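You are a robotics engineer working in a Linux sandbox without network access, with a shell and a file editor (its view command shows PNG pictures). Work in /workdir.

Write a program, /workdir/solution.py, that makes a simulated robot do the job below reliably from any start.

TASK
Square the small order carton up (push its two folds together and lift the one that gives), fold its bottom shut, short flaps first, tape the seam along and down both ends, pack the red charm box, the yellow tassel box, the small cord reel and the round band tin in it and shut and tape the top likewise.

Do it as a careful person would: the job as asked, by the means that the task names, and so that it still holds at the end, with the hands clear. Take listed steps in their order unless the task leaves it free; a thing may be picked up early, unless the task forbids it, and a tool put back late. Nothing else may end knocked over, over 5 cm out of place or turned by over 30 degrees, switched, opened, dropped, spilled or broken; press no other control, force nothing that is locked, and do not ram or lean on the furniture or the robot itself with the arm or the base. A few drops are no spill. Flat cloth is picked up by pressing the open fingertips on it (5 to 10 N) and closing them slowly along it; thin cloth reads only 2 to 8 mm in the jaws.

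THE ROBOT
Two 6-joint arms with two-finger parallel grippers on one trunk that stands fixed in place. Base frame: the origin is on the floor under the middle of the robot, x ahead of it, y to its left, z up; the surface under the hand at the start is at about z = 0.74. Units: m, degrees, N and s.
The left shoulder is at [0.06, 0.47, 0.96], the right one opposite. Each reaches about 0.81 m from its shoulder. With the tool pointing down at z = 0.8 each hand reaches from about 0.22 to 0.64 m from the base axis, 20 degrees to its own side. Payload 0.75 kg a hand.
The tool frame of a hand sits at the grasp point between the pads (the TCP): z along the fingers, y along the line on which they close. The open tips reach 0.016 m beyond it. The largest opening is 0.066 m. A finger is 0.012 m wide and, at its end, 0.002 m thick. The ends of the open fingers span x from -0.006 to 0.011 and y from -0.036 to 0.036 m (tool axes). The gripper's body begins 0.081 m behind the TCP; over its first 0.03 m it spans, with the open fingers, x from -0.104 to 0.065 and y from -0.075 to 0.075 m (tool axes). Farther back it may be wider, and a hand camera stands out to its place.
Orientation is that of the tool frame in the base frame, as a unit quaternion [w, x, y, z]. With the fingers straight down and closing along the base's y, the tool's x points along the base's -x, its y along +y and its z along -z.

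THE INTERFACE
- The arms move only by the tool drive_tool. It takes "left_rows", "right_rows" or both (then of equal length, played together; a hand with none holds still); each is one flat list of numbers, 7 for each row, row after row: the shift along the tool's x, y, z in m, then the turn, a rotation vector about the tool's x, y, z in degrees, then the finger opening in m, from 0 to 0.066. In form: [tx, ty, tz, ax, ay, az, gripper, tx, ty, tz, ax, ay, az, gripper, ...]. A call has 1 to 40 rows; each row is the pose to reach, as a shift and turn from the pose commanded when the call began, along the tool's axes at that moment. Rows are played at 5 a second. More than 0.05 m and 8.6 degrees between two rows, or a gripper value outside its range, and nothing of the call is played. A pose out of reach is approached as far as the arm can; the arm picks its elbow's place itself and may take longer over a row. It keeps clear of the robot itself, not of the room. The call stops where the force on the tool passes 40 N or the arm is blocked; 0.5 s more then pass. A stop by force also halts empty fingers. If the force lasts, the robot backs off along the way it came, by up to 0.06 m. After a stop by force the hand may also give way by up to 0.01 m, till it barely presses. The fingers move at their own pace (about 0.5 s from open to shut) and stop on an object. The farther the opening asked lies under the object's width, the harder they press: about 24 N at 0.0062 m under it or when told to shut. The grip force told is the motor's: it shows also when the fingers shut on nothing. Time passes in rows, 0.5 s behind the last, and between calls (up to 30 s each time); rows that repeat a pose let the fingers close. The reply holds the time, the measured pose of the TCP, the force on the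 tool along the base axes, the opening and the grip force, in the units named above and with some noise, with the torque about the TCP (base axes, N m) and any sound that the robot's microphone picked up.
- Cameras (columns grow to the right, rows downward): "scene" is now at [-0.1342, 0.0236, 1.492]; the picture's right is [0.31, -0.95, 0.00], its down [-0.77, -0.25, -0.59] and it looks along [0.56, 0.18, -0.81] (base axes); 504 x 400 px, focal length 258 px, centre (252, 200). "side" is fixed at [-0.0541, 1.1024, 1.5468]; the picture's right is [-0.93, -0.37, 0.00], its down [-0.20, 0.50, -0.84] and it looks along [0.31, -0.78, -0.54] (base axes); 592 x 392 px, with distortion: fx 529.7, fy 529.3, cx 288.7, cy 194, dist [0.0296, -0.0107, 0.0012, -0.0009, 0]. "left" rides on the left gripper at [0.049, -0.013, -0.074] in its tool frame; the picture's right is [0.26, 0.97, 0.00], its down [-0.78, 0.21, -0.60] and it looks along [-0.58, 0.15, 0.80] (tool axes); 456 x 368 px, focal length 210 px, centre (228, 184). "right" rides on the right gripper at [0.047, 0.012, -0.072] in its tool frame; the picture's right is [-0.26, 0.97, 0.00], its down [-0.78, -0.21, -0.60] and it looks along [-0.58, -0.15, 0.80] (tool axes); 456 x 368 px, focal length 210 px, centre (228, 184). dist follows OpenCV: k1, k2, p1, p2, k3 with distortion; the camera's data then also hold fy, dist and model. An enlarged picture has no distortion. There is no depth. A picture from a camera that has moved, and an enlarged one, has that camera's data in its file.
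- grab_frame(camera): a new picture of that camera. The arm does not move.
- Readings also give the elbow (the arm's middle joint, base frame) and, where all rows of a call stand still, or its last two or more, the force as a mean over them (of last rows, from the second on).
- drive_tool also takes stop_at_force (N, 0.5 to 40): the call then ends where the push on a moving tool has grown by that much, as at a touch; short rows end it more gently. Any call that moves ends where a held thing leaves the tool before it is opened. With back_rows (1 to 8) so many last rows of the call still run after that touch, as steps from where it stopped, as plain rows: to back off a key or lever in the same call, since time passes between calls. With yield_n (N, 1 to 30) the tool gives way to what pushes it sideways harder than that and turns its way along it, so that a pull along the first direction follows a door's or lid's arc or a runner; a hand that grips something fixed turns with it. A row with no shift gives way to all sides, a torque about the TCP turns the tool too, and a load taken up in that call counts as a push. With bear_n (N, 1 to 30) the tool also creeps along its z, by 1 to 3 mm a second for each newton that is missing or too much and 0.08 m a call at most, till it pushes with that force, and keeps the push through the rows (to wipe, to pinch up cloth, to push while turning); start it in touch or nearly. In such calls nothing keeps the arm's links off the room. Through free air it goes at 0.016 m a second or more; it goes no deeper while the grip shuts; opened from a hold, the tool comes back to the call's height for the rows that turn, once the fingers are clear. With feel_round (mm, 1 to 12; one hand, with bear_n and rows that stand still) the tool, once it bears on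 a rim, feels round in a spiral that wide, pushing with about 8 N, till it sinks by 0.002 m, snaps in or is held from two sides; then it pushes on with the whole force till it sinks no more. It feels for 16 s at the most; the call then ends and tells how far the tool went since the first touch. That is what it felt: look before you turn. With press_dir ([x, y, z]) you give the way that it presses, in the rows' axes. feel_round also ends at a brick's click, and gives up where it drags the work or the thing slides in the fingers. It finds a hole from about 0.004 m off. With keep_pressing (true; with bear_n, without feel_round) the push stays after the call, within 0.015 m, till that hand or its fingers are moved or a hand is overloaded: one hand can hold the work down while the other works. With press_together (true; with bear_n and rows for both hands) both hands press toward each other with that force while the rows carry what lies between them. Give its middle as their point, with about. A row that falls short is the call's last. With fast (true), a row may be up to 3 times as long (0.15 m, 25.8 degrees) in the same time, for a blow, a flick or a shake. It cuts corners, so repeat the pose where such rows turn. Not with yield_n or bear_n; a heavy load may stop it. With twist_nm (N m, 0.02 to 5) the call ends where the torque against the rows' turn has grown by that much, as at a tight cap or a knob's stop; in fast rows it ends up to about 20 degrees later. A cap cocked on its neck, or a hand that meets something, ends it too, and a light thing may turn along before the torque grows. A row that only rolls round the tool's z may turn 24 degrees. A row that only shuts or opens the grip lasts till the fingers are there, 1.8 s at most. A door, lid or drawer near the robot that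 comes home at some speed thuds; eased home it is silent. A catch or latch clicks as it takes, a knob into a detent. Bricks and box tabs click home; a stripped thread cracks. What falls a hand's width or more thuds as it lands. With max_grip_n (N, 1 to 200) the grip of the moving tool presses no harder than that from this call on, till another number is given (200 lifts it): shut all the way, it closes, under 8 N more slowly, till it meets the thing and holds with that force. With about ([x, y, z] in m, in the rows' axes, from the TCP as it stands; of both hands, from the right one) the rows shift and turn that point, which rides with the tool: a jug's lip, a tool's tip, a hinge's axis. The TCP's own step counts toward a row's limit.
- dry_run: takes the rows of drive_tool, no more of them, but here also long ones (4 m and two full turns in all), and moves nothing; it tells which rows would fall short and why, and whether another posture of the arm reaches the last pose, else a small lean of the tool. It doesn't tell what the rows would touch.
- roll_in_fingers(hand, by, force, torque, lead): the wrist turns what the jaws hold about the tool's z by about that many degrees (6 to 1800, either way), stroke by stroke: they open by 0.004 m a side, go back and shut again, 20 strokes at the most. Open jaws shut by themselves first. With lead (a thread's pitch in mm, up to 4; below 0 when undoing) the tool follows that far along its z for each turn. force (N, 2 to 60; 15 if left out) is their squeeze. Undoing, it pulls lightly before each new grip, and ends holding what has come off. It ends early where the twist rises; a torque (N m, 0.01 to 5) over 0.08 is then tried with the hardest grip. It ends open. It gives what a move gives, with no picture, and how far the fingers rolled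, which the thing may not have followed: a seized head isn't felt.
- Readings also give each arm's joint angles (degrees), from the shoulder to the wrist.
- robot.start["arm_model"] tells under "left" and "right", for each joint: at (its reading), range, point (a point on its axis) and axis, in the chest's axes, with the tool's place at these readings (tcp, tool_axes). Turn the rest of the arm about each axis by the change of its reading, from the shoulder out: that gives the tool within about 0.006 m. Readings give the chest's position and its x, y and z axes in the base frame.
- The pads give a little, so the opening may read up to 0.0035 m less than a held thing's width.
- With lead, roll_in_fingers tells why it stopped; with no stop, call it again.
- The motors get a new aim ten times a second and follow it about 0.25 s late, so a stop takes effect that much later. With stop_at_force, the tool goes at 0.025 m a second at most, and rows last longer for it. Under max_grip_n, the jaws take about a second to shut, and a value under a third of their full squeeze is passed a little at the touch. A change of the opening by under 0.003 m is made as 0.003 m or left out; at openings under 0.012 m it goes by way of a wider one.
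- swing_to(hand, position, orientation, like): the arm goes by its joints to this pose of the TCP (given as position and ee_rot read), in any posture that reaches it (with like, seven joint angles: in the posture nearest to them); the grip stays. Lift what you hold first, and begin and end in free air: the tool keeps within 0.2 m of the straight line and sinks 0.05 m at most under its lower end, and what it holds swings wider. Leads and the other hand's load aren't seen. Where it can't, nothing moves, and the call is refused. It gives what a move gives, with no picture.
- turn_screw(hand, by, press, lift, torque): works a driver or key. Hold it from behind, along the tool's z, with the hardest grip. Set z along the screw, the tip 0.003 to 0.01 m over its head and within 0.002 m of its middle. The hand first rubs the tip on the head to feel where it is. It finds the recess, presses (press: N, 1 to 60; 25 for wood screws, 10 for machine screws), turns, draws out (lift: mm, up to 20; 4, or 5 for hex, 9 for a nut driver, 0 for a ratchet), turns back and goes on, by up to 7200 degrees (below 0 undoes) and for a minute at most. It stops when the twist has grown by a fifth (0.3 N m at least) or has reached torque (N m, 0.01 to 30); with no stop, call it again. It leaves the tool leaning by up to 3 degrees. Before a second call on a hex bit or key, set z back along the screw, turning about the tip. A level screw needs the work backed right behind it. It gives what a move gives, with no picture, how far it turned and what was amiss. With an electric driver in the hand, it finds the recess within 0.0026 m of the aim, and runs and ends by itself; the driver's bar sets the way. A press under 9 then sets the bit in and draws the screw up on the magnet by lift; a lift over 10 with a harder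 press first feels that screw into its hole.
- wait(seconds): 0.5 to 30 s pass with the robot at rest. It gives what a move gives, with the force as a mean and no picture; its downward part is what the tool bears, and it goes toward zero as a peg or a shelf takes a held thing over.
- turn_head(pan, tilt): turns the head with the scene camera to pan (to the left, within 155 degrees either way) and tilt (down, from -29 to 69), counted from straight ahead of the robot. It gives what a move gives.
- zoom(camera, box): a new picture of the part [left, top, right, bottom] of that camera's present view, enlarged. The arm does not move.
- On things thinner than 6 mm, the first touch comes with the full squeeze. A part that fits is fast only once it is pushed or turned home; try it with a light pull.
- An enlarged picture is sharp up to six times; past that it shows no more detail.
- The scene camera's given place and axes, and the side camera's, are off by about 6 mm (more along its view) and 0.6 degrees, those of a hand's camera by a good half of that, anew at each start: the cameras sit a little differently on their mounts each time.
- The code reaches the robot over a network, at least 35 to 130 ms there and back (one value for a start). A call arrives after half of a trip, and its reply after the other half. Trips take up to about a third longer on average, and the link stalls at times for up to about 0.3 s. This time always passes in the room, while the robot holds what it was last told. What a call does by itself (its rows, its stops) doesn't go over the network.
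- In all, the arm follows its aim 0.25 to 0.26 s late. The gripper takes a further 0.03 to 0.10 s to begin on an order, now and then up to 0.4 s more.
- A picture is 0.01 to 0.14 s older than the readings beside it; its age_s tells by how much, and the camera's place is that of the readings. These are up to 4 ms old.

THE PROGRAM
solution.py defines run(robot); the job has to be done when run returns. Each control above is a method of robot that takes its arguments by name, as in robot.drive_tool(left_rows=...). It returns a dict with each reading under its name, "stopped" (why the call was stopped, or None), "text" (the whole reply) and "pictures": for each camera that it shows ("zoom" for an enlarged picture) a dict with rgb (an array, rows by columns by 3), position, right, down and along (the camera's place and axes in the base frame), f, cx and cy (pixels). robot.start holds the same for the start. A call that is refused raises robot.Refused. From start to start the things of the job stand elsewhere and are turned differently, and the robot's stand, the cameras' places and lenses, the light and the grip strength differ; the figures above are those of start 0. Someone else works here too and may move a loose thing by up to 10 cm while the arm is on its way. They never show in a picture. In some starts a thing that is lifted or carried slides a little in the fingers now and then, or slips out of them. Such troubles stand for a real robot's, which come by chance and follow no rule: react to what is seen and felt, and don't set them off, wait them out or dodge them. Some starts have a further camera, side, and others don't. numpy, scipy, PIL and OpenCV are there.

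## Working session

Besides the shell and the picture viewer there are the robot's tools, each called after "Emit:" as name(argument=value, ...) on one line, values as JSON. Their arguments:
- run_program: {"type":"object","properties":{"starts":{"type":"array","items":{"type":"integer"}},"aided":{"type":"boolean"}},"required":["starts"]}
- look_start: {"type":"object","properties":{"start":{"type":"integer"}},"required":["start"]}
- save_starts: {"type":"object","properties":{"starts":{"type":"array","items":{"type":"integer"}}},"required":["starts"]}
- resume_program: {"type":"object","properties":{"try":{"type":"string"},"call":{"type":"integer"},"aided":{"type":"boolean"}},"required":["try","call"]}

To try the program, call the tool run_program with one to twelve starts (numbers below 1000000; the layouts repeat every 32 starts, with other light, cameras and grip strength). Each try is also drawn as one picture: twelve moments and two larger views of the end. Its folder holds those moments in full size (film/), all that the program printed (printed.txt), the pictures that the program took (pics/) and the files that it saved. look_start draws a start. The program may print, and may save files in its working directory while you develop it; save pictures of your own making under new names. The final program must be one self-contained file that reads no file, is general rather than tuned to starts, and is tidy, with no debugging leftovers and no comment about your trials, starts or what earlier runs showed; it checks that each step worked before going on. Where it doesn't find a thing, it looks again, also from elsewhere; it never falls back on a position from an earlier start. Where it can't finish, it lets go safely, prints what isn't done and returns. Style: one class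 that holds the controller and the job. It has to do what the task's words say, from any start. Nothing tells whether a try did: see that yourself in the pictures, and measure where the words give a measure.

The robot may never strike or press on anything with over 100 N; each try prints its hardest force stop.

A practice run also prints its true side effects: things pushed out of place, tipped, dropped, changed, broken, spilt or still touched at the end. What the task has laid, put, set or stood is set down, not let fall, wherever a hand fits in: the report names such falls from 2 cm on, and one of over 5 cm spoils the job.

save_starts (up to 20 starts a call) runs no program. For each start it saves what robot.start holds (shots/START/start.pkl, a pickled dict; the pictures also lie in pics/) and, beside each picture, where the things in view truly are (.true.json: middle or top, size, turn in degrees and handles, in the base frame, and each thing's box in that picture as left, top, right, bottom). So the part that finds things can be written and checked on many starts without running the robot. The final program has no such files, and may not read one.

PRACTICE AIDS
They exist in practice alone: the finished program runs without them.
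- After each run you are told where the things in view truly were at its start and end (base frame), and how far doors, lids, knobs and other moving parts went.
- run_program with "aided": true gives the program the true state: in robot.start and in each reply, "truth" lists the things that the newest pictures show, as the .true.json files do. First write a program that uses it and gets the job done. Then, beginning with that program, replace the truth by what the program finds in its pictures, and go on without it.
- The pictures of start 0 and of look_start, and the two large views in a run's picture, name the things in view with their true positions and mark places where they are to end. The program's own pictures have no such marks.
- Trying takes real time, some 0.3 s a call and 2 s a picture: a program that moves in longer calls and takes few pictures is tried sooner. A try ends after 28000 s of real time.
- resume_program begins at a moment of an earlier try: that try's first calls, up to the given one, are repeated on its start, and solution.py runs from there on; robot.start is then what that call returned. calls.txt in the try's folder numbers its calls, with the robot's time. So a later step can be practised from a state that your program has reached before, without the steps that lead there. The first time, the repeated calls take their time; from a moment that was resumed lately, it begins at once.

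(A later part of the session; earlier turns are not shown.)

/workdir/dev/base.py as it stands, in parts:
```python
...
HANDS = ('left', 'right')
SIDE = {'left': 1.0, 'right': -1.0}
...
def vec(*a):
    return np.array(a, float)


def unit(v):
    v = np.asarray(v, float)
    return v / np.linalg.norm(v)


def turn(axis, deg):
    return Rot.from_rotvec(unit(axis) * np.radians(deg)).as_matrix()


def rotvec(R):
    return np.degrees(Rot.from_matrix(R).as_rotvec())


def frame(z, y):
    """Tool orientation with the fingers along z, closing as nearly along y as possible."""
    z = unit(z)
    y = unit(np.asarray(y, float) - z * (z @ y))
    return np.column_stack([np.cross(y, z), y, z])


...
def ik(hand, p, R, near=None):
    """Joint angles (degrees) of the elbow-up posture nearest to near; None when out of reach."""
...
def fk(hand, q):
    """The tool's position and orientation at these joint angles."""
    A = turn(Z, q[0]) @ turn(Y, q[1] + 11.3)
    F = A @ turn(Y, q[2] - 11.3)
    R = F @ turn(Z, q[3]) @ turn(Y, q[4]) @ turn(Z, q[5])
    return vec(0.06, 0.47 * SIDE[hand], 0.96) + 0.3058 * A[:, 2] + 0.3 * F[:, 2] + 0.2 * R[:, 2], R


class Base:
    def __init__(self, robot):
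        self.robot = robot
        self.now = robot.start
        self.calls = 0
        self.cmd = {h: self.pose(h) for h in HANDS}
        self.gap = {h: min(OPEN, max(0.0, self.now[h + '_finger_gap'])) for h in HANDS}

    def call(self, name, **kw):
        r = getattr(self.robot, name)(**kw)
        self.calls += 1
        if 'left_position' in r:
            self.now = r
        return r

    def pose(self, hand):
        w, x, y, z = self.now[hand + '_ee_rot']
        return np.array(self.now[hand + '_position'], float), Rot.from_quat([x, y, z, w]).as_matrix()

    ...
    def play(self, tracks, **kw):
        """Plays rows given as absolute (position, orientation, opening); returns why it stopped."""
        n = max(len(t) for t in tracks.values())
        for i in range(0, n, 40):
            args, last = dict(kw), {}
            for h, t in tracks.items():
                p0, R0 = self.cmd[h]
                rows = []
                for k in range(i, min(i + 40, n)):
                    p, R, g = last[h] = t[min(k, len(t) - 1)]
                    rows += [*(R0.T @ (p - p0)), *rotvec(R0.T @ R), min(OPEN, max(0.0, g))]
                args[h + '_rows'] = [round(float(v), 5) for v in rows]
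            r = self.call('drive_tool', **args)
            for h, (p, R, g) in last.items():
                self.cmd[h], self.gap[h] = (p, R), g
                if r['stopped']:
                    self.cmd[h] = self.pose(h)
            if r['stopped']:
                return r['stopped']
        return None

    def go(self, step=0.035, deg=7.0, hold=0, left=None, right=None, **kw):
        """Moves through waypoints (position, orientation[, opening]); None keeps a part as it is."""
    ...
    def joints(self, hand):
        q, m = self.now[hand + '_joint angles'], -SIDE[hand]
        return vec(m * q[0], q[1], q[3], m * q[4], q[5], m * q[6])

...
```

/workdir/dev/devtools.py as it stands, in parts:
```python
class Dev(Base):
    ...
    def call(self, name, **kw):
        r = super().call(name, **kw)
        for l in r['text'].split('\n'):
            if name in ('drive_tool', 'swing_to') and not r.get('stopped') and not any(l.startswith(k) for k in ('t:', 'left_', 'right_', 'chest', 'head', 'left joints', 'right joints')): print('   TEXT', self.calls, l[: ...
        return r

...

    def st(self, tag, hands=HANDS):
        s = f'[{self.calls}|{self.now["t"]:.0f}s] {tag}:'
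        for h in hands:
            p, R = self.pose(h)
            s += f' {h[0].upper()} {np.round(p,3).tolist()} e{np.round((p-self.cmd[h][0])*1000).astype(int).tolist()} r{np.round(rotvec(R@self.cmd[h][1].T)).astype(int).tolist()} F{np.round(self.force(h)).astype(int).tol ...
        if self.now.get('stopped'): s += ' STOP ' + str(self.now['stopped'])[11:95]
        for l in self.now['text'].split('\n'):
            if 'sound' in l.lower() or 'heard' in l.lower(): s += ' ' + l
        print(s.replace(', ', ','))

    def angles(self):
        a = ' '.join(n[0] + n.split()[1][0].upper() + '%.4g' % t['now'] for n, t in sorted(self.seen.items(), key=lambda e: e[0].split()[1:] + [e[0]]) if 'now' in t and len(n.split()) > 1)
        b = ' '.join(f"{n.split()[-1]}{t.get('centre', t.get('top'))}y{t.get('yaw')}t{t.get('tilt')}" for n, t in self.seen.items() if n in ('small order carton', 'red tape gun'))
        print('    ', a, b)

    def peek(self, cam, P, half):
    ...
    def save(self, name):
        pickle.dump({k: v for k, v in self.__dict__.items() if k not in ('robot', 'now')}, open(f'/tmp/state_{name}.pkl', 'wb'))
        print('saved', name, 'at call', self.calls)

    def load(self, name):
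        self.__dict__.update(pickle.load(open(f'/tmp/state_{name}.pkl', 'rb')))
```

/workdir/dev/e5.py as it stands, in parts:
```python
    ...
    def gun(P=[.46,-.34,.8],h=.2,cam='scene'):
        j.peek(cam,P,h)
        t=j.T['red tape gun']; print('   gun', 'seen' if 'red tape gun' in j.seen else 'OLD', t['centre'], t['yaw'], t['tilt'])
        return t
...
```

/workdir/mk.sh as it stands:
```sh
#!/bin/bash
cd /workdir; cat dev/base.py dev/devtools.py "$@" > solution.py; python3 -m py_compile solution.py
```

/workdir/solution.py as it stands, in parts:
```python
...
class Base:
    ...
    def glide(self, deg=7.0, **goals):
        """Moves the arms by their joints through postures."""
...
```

View /workdir/view/a.png

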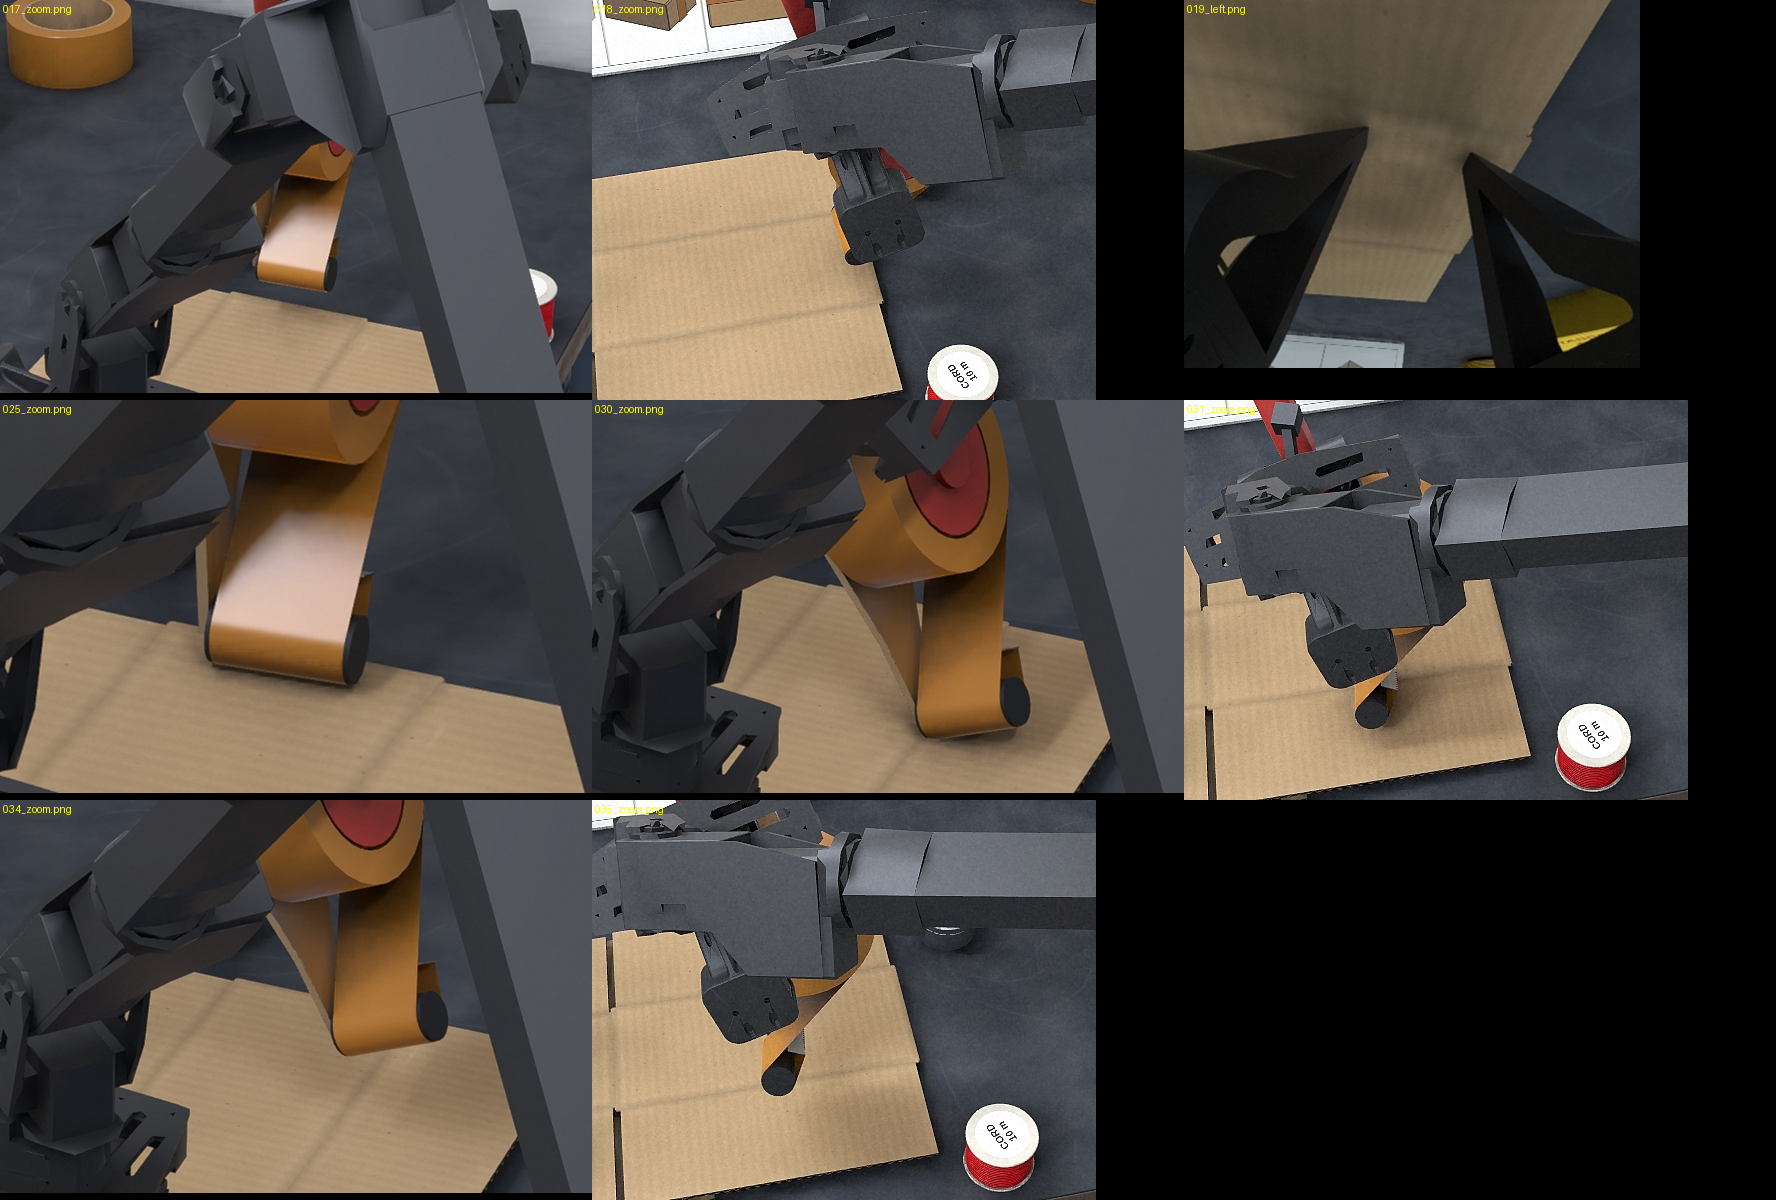

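```bash
cd /workdir
sed -n '/^def tipped/,$p' runs/009_start0/solution.py; cut -c1-230 runs/009_start0/printed.txt
```

```text
def tipped(tip, R):
    return tip - 0.016 * R[:, 2]

def run(robot):
    j = Dev(robot)
    x0 = 0.432
    RL = lambda t: turn(X, -t) @ frame(-Z, X)
    RR = lambda t: turn(X, t) @ frame(-Z, -X)
    g = 0.05
    L = lambda y, z, t=16: (tipped(vec(x0, y, z), RL(t)), RL(t), g)
    Rr = lambda y, z, t=45: (tipped(vec(x0, y, z), RR(t)), RR(t), g)
    j.call('turn_head', pan=5, tilt=52); j.views.pop('scene', 0)
    j.go(left=L(.272,.84), right=Rr(-.172,.84))
    j.go(left=L(.272,.76), right=Rr(-.172,.765)); j.st('low')
    zt = {}
    for h in HANDS:
        p,R = j.cmd[h]
        j.go(step=0.004, stop_at_force=3, **{h:(p-Z*0.05,R)}); j.st('touch '+h,[h])
        zt[h] = j.pose(h)[0][2] + 0.016*R[2,2]
    c={h:j.cmd[h] for h in HANDS}
    for d in (0.018,0.03,0.04,0.05):
        j.go(step=0.004, left=(c['left'][0]-Y*d-Z*.003,None), right=(c['right'][0]+Y*d-Z*.003,None)); j.st('in')
        j.peek('scene', [x0,0.05,0.8], 0.33); j.angles()
    j.grab('left'); j.grab('right')
    j.go(step=0.004, right=(j.cmd['right'][0]+Z*.03,None)); j.st('up')
    j.peek('scene', [x0,0.05,0.8], 0.33); j.angles()
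    j.go(step=0.004, right=(j.cmd['right'][0]+Z*.02+Y*.01,None)); j.st('up')
    j.peek('scene', [x0,0.05,0.8], 0.33); j.angles()
    print(time.time()-j.t0)
[3|6s] low: L [0.434,0.275,0.782] e[2,-2,6] r[-1,0,0] F[1,-1,2] g50.0 R [0.428,-0.18,0.778] e[-4,3,2] r[1,1,0] F[-1,-1,2] g50.0
[4|8s] touch left: L [0.434,0.275,0.76] e[0,0,0] r[0,0,0] F[1,0,1] g49.6 STOP row 8 (left hand): the force on the tool changed by as much as was asked; the comman
[5|10s] touch right: R [0.427,-0.18,0.758] e[0,0,0] r[0,0,0] F[-1,0,4] g50.4 STOP row 8 (right hand): the force on the tool changed by as much as was asked; the comma
[6|12s] in: L [0.434,0.264,0.76] e[0,7,3] r[0,0,0] F[-3,4,4] g49.8 R [0.432,-0.17,0.758] e[5,-8,3] r[0,0,-1] F[-4,-6,6] g50.6
     bB0 fB0 lB0 rB-0 bT0 fT0 lT0 bW178 lW2 carton[0.432, 0.135, 0.742]y-90.0t0 gun[0.461, -0.338, 0.769]y5.0t0
[9|14s] in: L [0.441,0.264,0.76] e[7,19,3] r[0,-1,1] F[-2,11,7] g49.8 R [0.442,-0.169,0.759] e[14,-18,3] r[0,-1,-2] F[-1,-11,7] g49.8
     bB0 fB0 lB0 rB-0 bT0 fT0 lT0 bW178 lW2 carton[0.44, 0.136, 0.742]y-89.0t0 gun[0.461, -0.338, 0.769]y5.0t0
[11|15s] in: L [0.446,0.265,0.76] e[12,30,3] r[1,-1,1] F[-3,15,9] g49.8 R [0.45,-0.168,0.759] e[23,-27,4] r[0,-1,-3] F[-2,-16,9] g49.8
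     bB0 fB0 lB0 rB-0 bT0 fT0 lT0 bW177.9 lW2.1 carton[0.444, 0.136, 0.743]y-89.0t0 gun[0.461, -0.338, 0.769]y5.0t0
[13|16s] in: L [0.451,0.265,0.76] e[17,40,3] r[1,-1,1] F[-3,22,11] g49.8 R [0.456,-0.167,0.76] e[29,-37,4] r[-1,-2,-4] F[-3,-22,12] g50.0
     bB0 fB0 lB0 rB-0 bT0 fT-0 lT0 bW178 lW2 carton[0.448, 0.137, 0.742]y-89.0t0 gun[0.461, -0.338, 0.769]y5.0t0
[17|19s] up: L [0.452,0.264,0.76] e[18,39,3] r[1,-1,2] F[-3,19,9] g49.8 R [0.453,-0.168,0.77] e[25,-37,-15] r[-2,-1,-3] F[2,-14,-2] g50.0
     fB0 lB0 rB-0 bT0 fT-0 lT0 rT-0 bW174.7 lW5.3 rW5.3 carton[0.448, 0.136, 0.742]y-89.0t0
[19|21s] up: L [0.452,0.264,0.76] e[18,39,3] r[1,-1,2] F[-2,20,10] g50.0 R [0.453,-0.165,0.787] e[25,-45,-19] r[-2,-1,-4] F[-1,-17,0] g50.0
     fB0 lB0 rB-0 bT0 fT-0 lT0 rT-0 bW168.9 lW11.1 rW11.1 carton[0.448, 0.136, 0.742]y-90.0t0
33.78076958656311
```

```bash
cd /workdir; cat > /tmp/lay.py <<'E'
import json,glob,numpy as np
np.set_printoptions(suppress=True,precision=3,linewidth=200)
for s in range(32):
    T={}
    for f in glob.glob(f'shots/{s}/**/*.true.json',recursive=True):
        d=json.load(open(f))
        for t in (d if isinstance(d,list) else d.get('things',d)): T[t['name']]=t
    c=T.get('small order carton')
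    if c is None:
        w=T['small order carton left wall']; ax=np.array(w['axis']); ex=-ax[:2]; ey=np.array([-ex[1],ex[0]]); O=np.array(w['centre'][:2])-.12*ey
    else:
        a=np.radians(c['yaw']+90); ex=np.array([np.cos(a),np.sin(a)]); ey=np.array([-ex[1],ex[0]]); O=np.array(c['centre'][:2])-.085*ey
    o=f"{s:2d} O({O[0]:.2f},{O[1]:.2f}) yaw{np.degrees(np.arctan2(ex[1],ex[0])):4.0f} "
    for n in ('red charm box','yellow tassel box','small cord reel','round band tin','red tape gun'):
        t=T.get(n)
        if not t: o+=' | ?'; continue
        d=np.array(t['centre'][:2])-O
        if n=='red tape gun': o+=f" | gun({t['centre'][0]:.2f},{t['centre'][1]:.2f},{t['yaw']:.0f})"; continue
        b=np.radians(t['yaw']); u=np.array([np.cos(b),np.sin(b)]); v=np.array([-u[1],u[0]])
        ext=abs(u@ey)*t['size'][0]/2+abs(v@ey)*t['size'][1]/2 if 'box' in n else .027
        o+=f" | {n.split()[-1][:3]} x{d@ex:+.2f} gap{abs(d@ey)-ext-.205:+.3f}"
    print(o)
E
python3 /tmp/lay.py
```

```text
 0 O(0.43,0.05) yaw   0  | box x-0.05 gap+0.088 | box x+0.13 gap+0.087 | ree x-0.15 gap+0.014 | tin x+0.09 gap+0.031 | ?
 1 O(0.38,0.05) yaw   0  | box x-0.04 gap+0.017 | box x+0.08 gap+0.006 | ree x-0.09 gap+0.029 | tin x+0.02 gap+0.043 | gun(0.41,-0.34,5)
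 2 O(0.46,0.07) yaw  -2  | box x-0.09 gap+0.016 | box x+0.10 gap+0.045 | ree x-0.16 gap+0.032 | tin x+0.08 gap+0.055 | ?
 3 O(0.48,0.00) yaw   0  | box x-0.10 gap+0.046 | box x+0.10 gap+0.064 | ree x+0.10 gap+0.015 | tin x-0.04 gap+0.024 | gun(0.51,-0.39,5)
 4 O(0.31,0.07) yaw   7  | box x+0.03 gap+0.055 | box x+0.26 gap-0.000 | ree x+0.01 gap+0.042 | tin x+0.16 gap+0.040 | ?
 5 O(0.43,-0.05) yaw  -0  | box x+0.08 gap+0.016 | box x-0.00 gap+0.182 | ree x-0.08 gap+0.053 | tin x+0.12 gap+0.026 | ?
 6 O(0.48,-0.13) yaw   8  | box x-0.06 gap+0.106 | box x+0.09 gap+0.175 | ree x-0.19 gap+0.002 | tin x+0.07 gap+0.015 | ?
 7 O(0.41,-0.08) yaw  16  | box x+0.03 gap+0.086 | box x+0.22 gap+0.012 | ree x-0.16 gap-0.002 | tin x-0.04 gap+0.033 | ?
 8 O(0.43,-0.01) yaw   1  | box x-0.05 gap+0.060 | box x+0.11 gap+0.048 | ree x+0.20 gap+0.085 | tin x-0.03 gap+0.057 | ?
 9 O(0.38,0.05) yaw   0  | box x-0.04 gap+0.143 | box x+0.07 gap+0.007 | ree x-0.10 gap+0.035 | tin x+0.03 gap+0.021 | gun(0.41,-0.34,5)
10 O(0.41,-0.13) yaw   5  | box x-0.01 gap+0.081 | box x+0.16 gap+0.024 | ree x-0.07 gap+0.018 | tin x+0.03 gap+0.021 | gun(0.56,-0.52,5)
11 O(0.46,-0.08) yaw -22  | box x-0.17 gap-0.016 | box x-0.07 gap+0.110 | ree x+0.00 gap+0.019 | tin x+0.21 gap-0.060 | gun(0.53,-0.53,-6)
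12 O(0.36,0.04) yaw  -1  | box x+0.13 gap+0.031 | box x-0.07 gap+0.075 | ree x+0.03 gap+0.004 | tin x+0.21 gap-0.032 | gun(0.47,-0.38,-8)
13 O(0.41,0.03) yaw  11  | box x+0.04 gap+0.028 | box x+0.12 gap+0.153 | ree x-0.11 gap+0.098 | tin x-0.01 gap+0.040 | ?
14 O(0.48,0.05) yaw   0  | box x-0.13 gap+0.081 | box x+0.13 gap+0.023 | ree x-0.12 gap+0.014 | tin x+0.12 gap+0.020 | gun(0.51,-0.34,5)
15 O(0.43,-0.05) yaw  -0  | box x-0.11 gap+0.039 | box x+0.08 gap+0.127 | ree x-0.09 gap+0.021 | tin x+0.02 gap+0.043 | ?
16 O(0.39,0.08) yaw   6  | box x-0.03 gap+0.056 | box x+0.17 gap+0.014 | ree x-0.14 gap+0.046 | tin x+0.01 gap+0.018 | ?
17 O(0.39,-0.04) yaw -20  | box x-0.11 gap+0.004 | box x-0.00 gap+0.046 | ree x-0.00 gap+0.042 | tin x+0.16 gap-0.011 | ?
18 O(0.37,-0.03) yaw  10  | box x+0.00 gap+0.019 | box x+0.26 gap-0.095 | ree x-0.05 gap+0.003 | tin x+0.07 gap+0.017 | ?
19 O(0.48,0.00) yaw  -0  | box x+0.14 gap+0.005 | box x+0.07 gap+0.138 | ree x-0.08 gap+0.053 | tin x+0.07 gap+0.019 | ?
20 O(0.38,0.05) yaw  -0  | box x-0.02 gap+0.173 | box x+0.09 gap+0.019 | ree x-0.10 gap+0.037 | tin x+0.11 gap+0.009 | gun(0.41,-0.34,5)
21 O(0.38,0.00) yaw   0  | box x-0.07 gap+0.107 | box x+0.09 gap+0.037 | ree x+0.12 gap+0.015 | tin x-0.01 gap+0.015 | gun(0.41,-0.39,5)
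22 O(0.43,-0.05) yaw   0  | box x-0.10 gap+0.083 | box x+0.11 gap+0.019 | ree x-0.10 gap+0.028 | tin x+0.07 gap+0.025 | ?
23 O(0.38,0.04) yaw  -6  | box x-0.08 gap+0.099 | box x+0.06 gap+0.113 | ree x+0.13 gap+0.012 | tin x+0.20 gap-0.047 | ?
24 O(0.48,-0.15) yaw   0  | box x-0.13 gap+0.053 | box x-0.00 gap+0.052 | ree x-0.15 gap+0.030 | tin x+0.10 gap+0.025 | gun(0.51,-0.54,5)
25 O(0.42,0.04) yaw   5  | box x-0.05 gap+0.072 | box x+0.15 gap+0.005 | ree x-0.07 gap+0.014 | tin x+0.06 gap+0.012 | ?
26 O(0.45,-0.05) yaw   1  | box x-0.01 gap+0.053 | box x+0.12 gap+0.058 | ree x-0.10 gap+0.046 | tin x+0.05 gap+0.046 | ?
27 O(0.42,-0.01) yaw -97  | box x-0.33 gap-0.096 | box x-0.36 gap-0.249 | ree x+0.31 gap-0.137 | tin x+0.31 gap-0.208 | ?
28 O(0.43,0.10) yaw  13  | box x-0.01 gap+0.042 | box x+0.23 gap-0.021 | ree x-0.14 gap+0.001 | tin x+0.00 gap+0.052 | ?
29 O(0.48,-0.05) yaw   0  | box x-0.12 gap+0.002 | box x+0.12 gap+0.035 | ree x-0.13 gap+0.019 | tin x+0.03 gap+0.031 | ?
30 O(0.42,0.04) yaw  22  | box x+0.07 gap+0.099 | box x+0.30 gap-0.022 | ree x-0.20 gap+0.020 | tin x+0.14 gap+0.007 | ?
31 O(0.41,-0.02) yaw   6  | box x-0.00 gap+0.059 | box x+0.18 gap+0.060 | ree x-0.13 gap+0.048 | tin x+0.06 gap+0.004 | ?
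```

```bash
cd /workdir; python3 - <<'E'
s=open('dev/base.py').read()
s=s.replace('''class Base:''','''STIFF = vec(85, 500, 450, 25, 75, 25)


def loaded(hand, p, R, F, at=None):
    """The pose to command so that the soft arm rests at (p, R) while it pushes with force F."""
    q = ik(hand, p, R)
    if q is None:
        return p, R
    at = p if at is None else at
    local = R.T @ (at - p)
    p0, R0 = fk(hand, q)
    torque = []
    for d in np.eye(6):
        p1, R1 = fk(hand, q + 0.1 * d)
        torque.append((p1 + R1 @ local - p0 - R0 @ local) @ F / np.radians(0.1))
    return fk(hand, q + np.degrees(np.array(torque) / STIFF))


class Base:''')
open('dev/base.py','w').write(s)
s=open('dev/devtools.py').read()
s=s.replace("'left joints', 'right joints'))","'left joints', 'right joints', 'stops so far'))")
s=s.replace('''    def st(self, tag, hands=HANDS):
''','''    def st(self, tag, hands=HANDS):
        with open('/workdir/dev/stiff.log', 'a') as f:
            for h in hands:
                q = ik(h, *self.cmd[h], self.joints(h))
                if q is not None and not self.now.get('stopped'):
                    f.write(json.dumps([h, q.tolist(), self.joints(h).tolist(), self.now[h + '_force'], self.now[h + '_moment']]) + '\\n')
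''')
open('dev/devtools.py','w').write(s)
E
cat > dev/e6.py <<'E'

def run(robot):
    j = Dev(robot)
    j.call('turn_head', pan=5, tilt=52); j.views={}
    x0,yl,yr=.432,.255,-.155
    def look():
        j.peek('scene',[x0,.05,.8],.33); j.angles()
    def tool(h,tip,t,flip=False,F=np.zeros(3)):
        s=SIDE[h]; R=turn(X,-s*t)@frame(-Z,X*s*(-1 if flip else 1))
        return (*loaded(h,tip-.016*R[:,2],R,F,tip),.05)
    def tip(h): p,R=j.pose(h); return p+.016*R[:,2]
    for tl,tr,flip in ((16,-8,False),(16,35,False),(16,0,True),(16,45,False)):
        print('VARIANT',tl,tr,flip)
        a={'left':vec(x0,yl+.018,.76),'right':vec(x0,yr-.018,.76)}
        T={'left':(tl,False),'right':(tr,flip)}
        j.go(**{h:tool(h,a[h]+Z*.08,*T[h]) for h in HANDS})
        j.go(**{h:tool(h,a[h],*T[h]) for h in HANDS})
        for h in HANDS:
            j.go(step=.004,stop_at_force=3,**{h:(j.cmd[h][0]-Z*.04,None)})
            a[h][2]=tip(h)[2]
        j.st('touch')
        a['left'][1]=yl+.006; a['right'][1]=yr-.006
        for f in (8,21):
            j.go(step=.006,hold=1,**{h:tool(h,a[h],*T[h],F=vec(0,-SIDE[h]*f,-3)) for h in HANDS}); j.st('in')
        look()
        for dz in (.028,):
            j.go(step=.004,hold=2,right=tool('right',a['right']+Z*dz,*T['right'],F=vec(0,f,0))); j.st('up'); look()
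        j.go(step=.004,right=tool('right',a['right']+Z*.003,*T['right'],F=vec(0,f,0)))
        j.go(step=.008,**{h:tool(h,a[h]+Y*SIDE[h]*.015+Z*.005,*T[h]) for h in HANDS})
        j.go(**{h:tool(h,a[h]+Y*SIDE[h]*.015+Z*.1,*T[h]) for h in HANDS}); look()
        c=j.T['small order carton']['centre']; x0=c[0]; yl=c[1]+.12; yr=yl-.41
E
./mk.sh dev/e6.py
```

```text
(no output)
```

Emit:
run_program(starts=[0], aided=true)

```text
start 0: the program ran to its end; ended at 91 s after 54 calls; force stops 0; side effects: none; picture: runs/017_start0/film.png
truly, at the start (base frame, m): small order carton middle [0.432, 0.135, 0.742], turned -90.0 degrees; red charm box middle [0.384, 0.394, 0.758], turned -149.0 degrees; small order carton inside top [0.387, 0.135, 0.828], turned -90.0 degrees; yellow tassel box middle [0.562, 0.394, 0.756], turned 148.0 degrees; small cord reel middle [0.285, -0.196, 0.759], turned 19.0 degrees; round band tin middle [0.524, -0.213, 0.755], turned 101.0 degrees; small order carton left bottom flap middle [0.342, 0.17, 0.749], turned to 0.0 degrees (shut 90.0, open 0.0); small order carton left wall middle [0.432, 0.17, 0.749], turned to 2.0 degrees (shut 90.0, open 0.0); small order carton front bottom flap middle [0.338, 0.135, 0.742], turned to 0.0 degrees (shut 90.0, open 0.0); small order carton back bottom flap middle [0.338, -0.035, 0.752], turned to 0.0 degrees (shut 90.0, open 0.0); small order carton left top flap middle [0.522, 0.17, 0.749], turned to 0.0 degrees (shut 90.0, open 0.0); small order carton back wall middle [0.432, -0.035, 0.752], turned to 178.0 degrees (shut 90.0, open 0.0); small order carton front top flap middle [0.526, 0.135, 0.742], turned to 0.0 degrees (shut 90.0, open 0.0); small order carton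 back top flap middle [0.526, -0.035, 0.752], turned to 0.0 degrees (shut 90.0, open 0.0)
truly, at the end (base frame, m): small order carton middle [0.431, 0.141, 0.742], turned -88.0 degrees; red charm box middle [0.384, 0.394, 0.758], turned -149.0 degrees; small order carton inside top [0.386, 0.139, 0.828], turned -88.0 degrees; yellow tassel box middle [0.562, 0.394, 0.756], turned 148.0 degrees; small cord reel middle [0.285, -0.196, 0.759], turned 19.0 degrees; round band tin middle [0.524, -0.213, 0.755], turned 101.0 degrees; small order carton left wall middle [0.43, 0.176, 0.749], turned to 2.0 degrees (shut 90.0, open 0.0); red tape gun middle [0.461, -0.338, 0.769], turned 5.0 degrees; small order carton left bottom flap middle [0.34, 0.173, 0.749], turned to -0.2 degrees (shut 90.0, open 0.0); small order carton left top flap middle [0.52, 0.179, 0.749], turned to -0.0 degrees (shut 90.0, open 0.0); small order carton front bottom flap middle [0.337, 0.138, 0.742], turned to 0.6 degrees (shut 90.0, open 0.0); small order carton front top flap middle [0.525, 0.144, 0.742], turned to 0.4 degrees (shut 90.0, open 0.0); small order carton right wall middle [0.437, -0.064, 0.745], turned to 2.0 degrees (shut 90.0, open 0.0); small order carton right bottom flap middle [0.347, -0.067, 0.745], turned to 0.5 degrees (shut 90.0, open 0.0); small order carton back wall middle [0.436, -0.029, 0.752], turned to 178.0 degrees (shut 90.0, open 0.0); small order carton back bottom flap middle [0.342, -0.032, 0.752], turned to -0.2 degrees (shut 90.0, open 0.0)
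truly, parts that move: small order carton left bottom flap turns from 90 (shut) to 0 (open) degrees: 0 at the start, -0.2 to 0 on the way, -0.2 at the end; small order carton left wall turns from 90 (shut) to 0 (open) degrees: 2 at the start, 2 to 9.6 on the way, 2 at the end; small order carton front bottom flap turns from 90 (shut) to 0 (open) degrees: 0 at the start, 0 to 0.6 on the way, 0.6 at the end; small order carton back bottom flap turns from 90 (shut) to 0 (open) degrees: 0 at the start, -0.2 to 0 on the way, -0.2 at the end; small order carton left top flap turns from 90 (shut) to 0 (open) degrees: 0 at the start, 0 to 0 on the way, -0 at the end; small order carton back wall turns from 90 (shut) to 0 (open) degrees: 178 at the start, 170.4 to 178 on the way, 178 at the end; small order carton front top flap turns from 90 (shut) to 0 (open) degrees: 0 at the start, 0 to 0.6 on the way, 0.4 at the end; small order carton back top flap turns from 90 (shut) to 0 (open) degrees: 0 at the start, 0 to 0 on the way, 0 at the end
.4 bT0 fT0 lT0 bW178 lW2 carton[0.431, 0.136, 0.742]y-88.0t0 gun[0.461, -0.338, 0.769]y5.0t0
VARIANT 16 0 True
[32|55s] touch: L [0.432,0.28,0.76] e[0,0,0] r[0,0,0] F[0,0,0] g50.0 R [0.435,-0.169,0.757] e[0,0,0] r[0,0,0] F[-1,-1,0] g50.0 STOP row 9 (right hand): the force on the tool changed by as much as was asked; the comma
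[33|58s] in: L [0.429,0.268,0.76] e[5,19,0] r[1,0,2] F[-3,10,2] g49.6 R [0.429,-0.16,0.758] e[11,-20,0] r[-1,0,-2] F[-4,-11,3] g49.6
[34|60s] in: L [0.432,0.268,0.761] e[19,48,-4] r[2,-1,3] F[-1,24,3] g50.0 R [0.431,-0.16,0.758] e[33,-53,-4] r[-4,0,-4] F[-1,-25,4] g49.6
     bB-0 fB0.5 lB-0.2 rB0.4 bT0 fT0 lT0 bW178 lW2 carton[0.434, 0.14, 0.743]y-88.0t0 gun[0.461, -0.338, 0.769]y5.0t0
[36|62s] up: L [0.431,0.267,0.76] e[19,46,-5] r[2,-1,3] F[0,21,-1] g49.8 R [0.428,-0.16,0.772] e[30,-55,-20] r[-4,1,-5] F[1,-20,-1] g49.6
     bB-0 fB0.5 lB-0.2 rB0.4 bT0 fT0.6 lT-0 bW173.6 lW6.4 carton[0.433, 0.139, 0.743]y-89.0t1 gun[0.461, -0.338, 0.769]y5.0t0
     bB-0.2 fB0.6 lB-0.2 bT0 fT0.4 lT-0 bW178 lW2 carton[0.431, 0.141, 0.742]y-88.0t0 gun[0.461, -0.338, 0.769]y5.0t0
VARIANT 16 45 False
   TEXT 42 right hand out of reach, approached as far as the arm can: row 11 (row 11: joint 6 at its end (1 is at the shoulder); short by 0.002 m and 8.0 degrees)
   TEXT 43 right hand out of reach, approached as far as the arm can: row 2 (row 2: joint 6 at its end (1 is at the shoulder); short by 0.01 m and 1.0 degrees)
   TEXT 45 right hand out of reach, approached as far as the arm can: row 10 (row 10: joint 6 at its end (1 is at the shoulder); short by 0.005 m and 1.0 degrees)
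[45|78s] touch: L [0.434,0.282,0.768] e[3,-2,33] r[0,0,0] F[1,0,1] g50.0 R [0.46,-0.144,0.792] e[29,34,60] r[1,-45,104] F[-3,-2,1] g50.0
[46|81s] in: L [0.42,0.256,0.79] e[-4,1,20] r[1,1,0] F[0,0,-2] g50.0 R [0.418,-0.185,0.809] e[-3,-34,19] r[2,-44,104] F[3,2,-1] g50.0
[47|83s] in: L [0.409,0.228,0.795] e[-4,2,21] r[1,1,0] F[0,1,-1] g50.0 R [0.4,-0.206,0.798] e[-5,-80,1] r[2,-44,104] F[2,1,-2] g50.0
     bB-0.2 fB0.6 lB-0.2 bT0 fT0.4 lT-0 bW178 lW2 carton[0.431, 0.141, 0.742]y-88.0t0 gun[0.461, -0.338, 0.769]y5.0t0
[49|85s] up: L [0.41,0.228,0.796] e[-3,2,22] r[1,1,0] F[1,-1,-1] g50.0 R [0.388,-0.222,0.822] e[-17,-97,-5] r[2,-45,104] F[2,2,-1] g50.0
     bB-0.2 fB0.6 lB-0.2 bT0 fT0.4 lT-0 bW178 lW2 carton[0.431, 0.141, 0.742]y-88.0t0 gun[0.461, -0.338, 0.769]y5.0t0
     bB-0.2 fB0.6 lB-0.2 bT0 fT0.4 lT-0 bW178 lW2 carton[0.431, 0.141, 0.742]y-88.0t0 gun[0.461, -0.338, 0.769]y5.0t0
```

```bash
cd /workdir; head -24 runs/017_start0/printed.txt | cut -c1-200 | sed 's/gun\[.*//'; python3 - <<'E'
import sys; sys.path.insert(0,'/workdir/dev')
from base import *
D=[json.loads(l) for l in open('dev/stiff.log')]
A=[];B=[]
for h,qc,qm,F,M in D:
    qc,qm,F,M=map(np.array,(qc,qm,F,M))
    if np.abs(qc-qm).max()>12: continue
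    p0,R0=fk(h,qm); tau=[]
    for d in np.eye(6):
        p1,R1=fk(h,qm+.1*d); tau.append(((p1-p0)@F+np.radians(rotvec(R1@R0.T))@M)/np.radians(.1))
    A.append(np.radians(qm-qc));B.append(tau)
A=np.array(A);B=np.array(B)
for k in range(6): 
    c=np.polyfit(A[:,k],B[:,k],1); print(k,c,np.std(B[:,k]-np.polyval(c,A[:,k])),np.abs(B[:,k]).max())
E
```

```text
VARIANT 16 -8 False
[5|10s] touch: L [0.433,0.275,0.76] e[0,0,0] r[0,0,0] F[1,0,1] g49.8 R [0.434,-0.167,0.757] e[0,0,0] r[0,0,0] F[-1,1,2] g49.8 STOP row 9 (right hand): the force on the tool changed by as much as was a
[6|12s] in: L [0.429,0.267,0.76] e[4,19,-1] r[1,0,1] F[-3,9,1] g49.8 R [0.429,-0.156,0.758] e[11,-19,1] r[-1,0,-3] F[-1,-9,1] g50.0
[7|15s] in: L [0.43,0.267,0.761] e[16,47,-4] r[2,0,3] F[-3,24,2] g50.0 R [0.43,-0.156,0.758] e[34,-52,-2] r[-3,0,-6] F[0,-23,9] g50.0
     bB0 fB0 lB0 rB-0 bT0 fT0 lT0 bW178 lW2 carton[0.431, 0.139, 0.742]y-90.0t0 
[10|18s] up: L [0.429,0.265,0.761] e[16,45,-4] r[2,0,2] F[-2,20,0] g50.0 R [0.426,-0.157,0.77] e[31,-54,-18] r[-4,1,-7] F[3,-19,-2] g50.8
     bB0 fB0 lB0 rB-0 bT0 fT0 lT0 bW173.9 lW6 carton[0.43, 0.137, 0.742]y-90.0t0 
     bB0 fB0.3 lB0 rB0.2 bT0 fT0 lT0 bW178 lW2 carton[0.43, 0.136, 0.742]y-90.0t0 
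VARIANT 16 35 False
[19|31s] touch: L [0.431,0.28,0.76] e[-1,1,0] r[0,0,0] F[1,1,2] g50.0 R [0.428,-0.18,0.759] e[0,0,0] r[0,0,0] F[-2,-1,5] g50.2 STOP row 7 (right hand): the force on the tool changed by as much as was 
[20|33s] in: L [0.428,0.264,0.76] e[5,15,-1] r[1,0,2] F[-3,7,0] g50.0 R [0.427,-0.166,0.762] e[7,-12,1] r[-1,0,-2] F[-1,-7,0] g50.0
[21|35s] in: L [0.429,0.263,0.761] e[18,42,-4] r[2,0,3] F[0,21,0] g50.0 R [0.432,-0.167,0.763] e[29,-40,-4] r[-2,-1,-4] F[0,-21,1] g50.0
     bB0 fB0.3 lB0 rB0.3 bT0 fT0 lT0 bW177.2 lW2.8 carton[0.436, 0.135, 0.742]y-89.0t0 
[23|38s] up: L [0.429,0.262,0.761] e[17,41,-4] r[2,0,3] F[-1,18,-1] g50.0 R [0.43,-0.166,0.784] e[26,-40,-14] r[-2,0,-4] F[1,-17,-1] g50.0
     bB0 fB0.3 lB0 rB0.3 bT0 fT0 lT0 bW170.4 lW9.6 carton[0.435, 0.134, 0.742]y-89.0t0 
     bB-0 fB0.5 lB-0.2 rB0.4 bT0 fT0 lT0 bW178 lW2 carton[0.431, 0.136, 0.742]y-88.0t0 
VARIANT 16 0 True
[32|55s] touch: L [0.432,0.28,0.76] e[0,0,0] r[0,0,0] F[0,0,0] g50.0 R [0.435,-0.169,0.757] e[0,0,0] r[0,0,0] F[-1,-1,0] g50.0 STOP row 9 (right hand): the force on the tool changed by as much as was 
[33|58s] in: L [0.429,0.268,0.76] e[5,19,0] r[1,0,2] F[-3,10,2] g49.6 R [0.429,-0.16,0.758] e[11,-20,0] r[-1,0,-2] F[-4,-11,3] g49.6
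[34|60s] in: L [0.432,0.268,0.761] e[19,48,-4] r[2,-1,3] F[-1,24,3] g50.0 R [0.431,-0.16,0.758] e[33,-53,-4] r[-4,0,-4] F[-1,-25,4] g49.6
     bB-0 fB0.5 lB-0.2 rB0.4 bT0 fT0 lT0 bW178 lW2 carton[0.434, 0.14, 0.743]y-88.0t0 
[36|62s] up: L [0.431,0.267,0.76] e[19,46,-5] r[2,-1,3] F[0,21,-1] g49.8 R [0.428,-0.16,0.772] e[30,-55,-20] r[-4,1,-5] F[1,-20,-1] g49.6
     bB-0 fB0.5 lB-0.2 rB0.4 bT0 fT0.6 lT-0 bW173.6 lW6.4 carton[0.433, 0.139, 0.743]y-89.0t1 
     bB-0.2 fB0.6 lB-0.2 bT0 fT0.4 lT-0 bW178 lW2 carton[0.431, 0.141, 0.742]y-88.0t0 
0 [74.16964951 -0.087488  ] 0.4622028428239424 8.71041779770429
1 [24.55580067  1.35284047] 0.7533208467543884 3.0315425261598095
2 [185.8687175   0.9212476] 0.7763644386274857 5.595760321918524
3 [42.77524209 -0.45949974] 0.9782464653573957 3.2441039875188764
4 [5.79240008 0.58498338] 1.1556732900923496 3.2730870664096514
5 [3.06748874 0.12332915] 0.13313294736762107 0.3985789299852618
```

```bash
cd /workdir
sed -i 's/STIFF = vec(85, 500, 450, 25, 75, 25)/STIFF = vec(78, 500, 450, 30, 80, 25)/' dev/base.py
python3 - <<'E'
s=open('/workdir/dev/base.py').read()
s=s.replace("""                if r['stopped']:
                    self.cmd[h] = self.pose(h)""","""                if r['stopped'] or h + ' hand out of reach' in r['text']:
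                    self.cmd[h] = self.pose(h)""")
open('/workdir/dev/base.py','w').write(s)
E
cat > dev/e7.py <<'E'

def sin(a): return np.sin(np.radians(a))
def cos(a): return np.cos(np.radians(a))
def run(robot):
    j = Dev(robot)
    j.call('turn_head', pan=8, tilt=50); j.views={}
    x0,yl,yr=.432,.255,-.155
    def look():
        j.peek('scene',[x0,.1,.85],.33); j.angles()
    def tool(h,tip,t,F=np.zeros(3)):
        s=SIDE[h]; R=turn(X,-s*t)@frame(-Z,X*s)
        return (*loaded(h,tip-.016*R[:,2],R,F,tip),.05)
    def tip(h): p,R=j.pose(h); return p+.016*R[:,2]
    a={'left':vec(x0,yl+.018,.76),'right':vec(x0,yr-.018,.76)}
    T={'left':16,'right':-8}
    j.go(**{h:tool(h,a[h]+Z*.08,T[h]) for h in HANDS})
    j.go(**{h:tool(h,a[h],T[h]) for h in HANDS})
    for h in HANDS:
        j.go(step=.004,stop_at_force=3,**{h:(j.cmd[h][0]-Z*.04,None)})
        a[h][2]=tip(h)[2]
    j.st('touch')
    a['left'][1]=yl+.006; a['right'][1]=yr-.006
    j.go(step=.008,hold=1,**{h:tool(h,a[h],T[h],F=vec(0,-SIDE[h]*20,-3)) for h in HANDS}); j.st('in')
    a={h:vec(x0,tip(h)[1],a[h][2]) for h in HANDS}
    def corner(th): return a['right']+vec(0,.17*(1-cos(th)),.17*sin(th))
    def push(th):
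        d=unit(vec(0,.24+.17*cos(th),-.17*sin(th))); return d*min(20,3.6/(sin(th)*d[1]+cos(th)*d[2]))
    for th,tl in ((12,16),(22,16),(35,20),(50,28),(62,33),(72,36)):
        F=push(th)
        j.go(step=.008,hold=1,right=tool('right',corner(th)+Z*.006,-8,F),left=tool('left',a['left'],tl,vec(0,-F[1],-3)))
        j.st('th%d'%th); print('   dev',np.round((tip('right')-corner(th))*1000),np.round((tip('left')-a['left'])*1000))
        if th in (22,50,72): look()
    j.save('a')
    wall=lambda th,r,out: a['left']+vec(0,-r*cos(th)+out*sin(th),r*sin(th)+out*cos(th))
    j.go(step=.012,right=tool('right',corner(60),-8),left=tool('left',a['left']+vec(0,.006,.003),36)); j.st('eased'); look()
    j.go(step=.02,left=[tool('left',wall(62,.05,.012),50),tool('left',wall(62,.07,.006),68)])
    for th in (75,90,102):
        F=vec(0,8,-2)
        j.go(step=.01,hold=1,right=tool('right',corner(th),-8,F),left=tool('left',wall(th,.07,0),68,vec(0,-8,0)))
        j.st('th%d'%th); print('   dev',np.round((tip('right')-corner(th))*1000),np.round((tip('left')-wall(th,.07,0))*1000)); look()
    j.go(step=.015,right=[tool('right',corner(88),-8),tool('right',corner(88)-Y*.03,-8)],left=[tool('left',wall(90,.07,0),68),tool('left',wall(90,.08,.02),68)]); j.st('free'); look()
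    j.call('wait',seconds=5); look(); j.peek('side',[x0,.1,.85],.3)
    for t in j.T.values(): print(t)
    j.save('b')
E
./mk.sh dev/e7.py
cat > tools/out.sh <<'E'
#!/bin/bash
cd /workdir; R=runs/$(ls runs | tail -1); sed -n "${1:-1},${2:-\$}p" $R/printed.txt | sed 's/ gun\[.*//' | cut -c1-${3:-210}
E
chmod +x tools/out.sh
```

```text
(no output)
```

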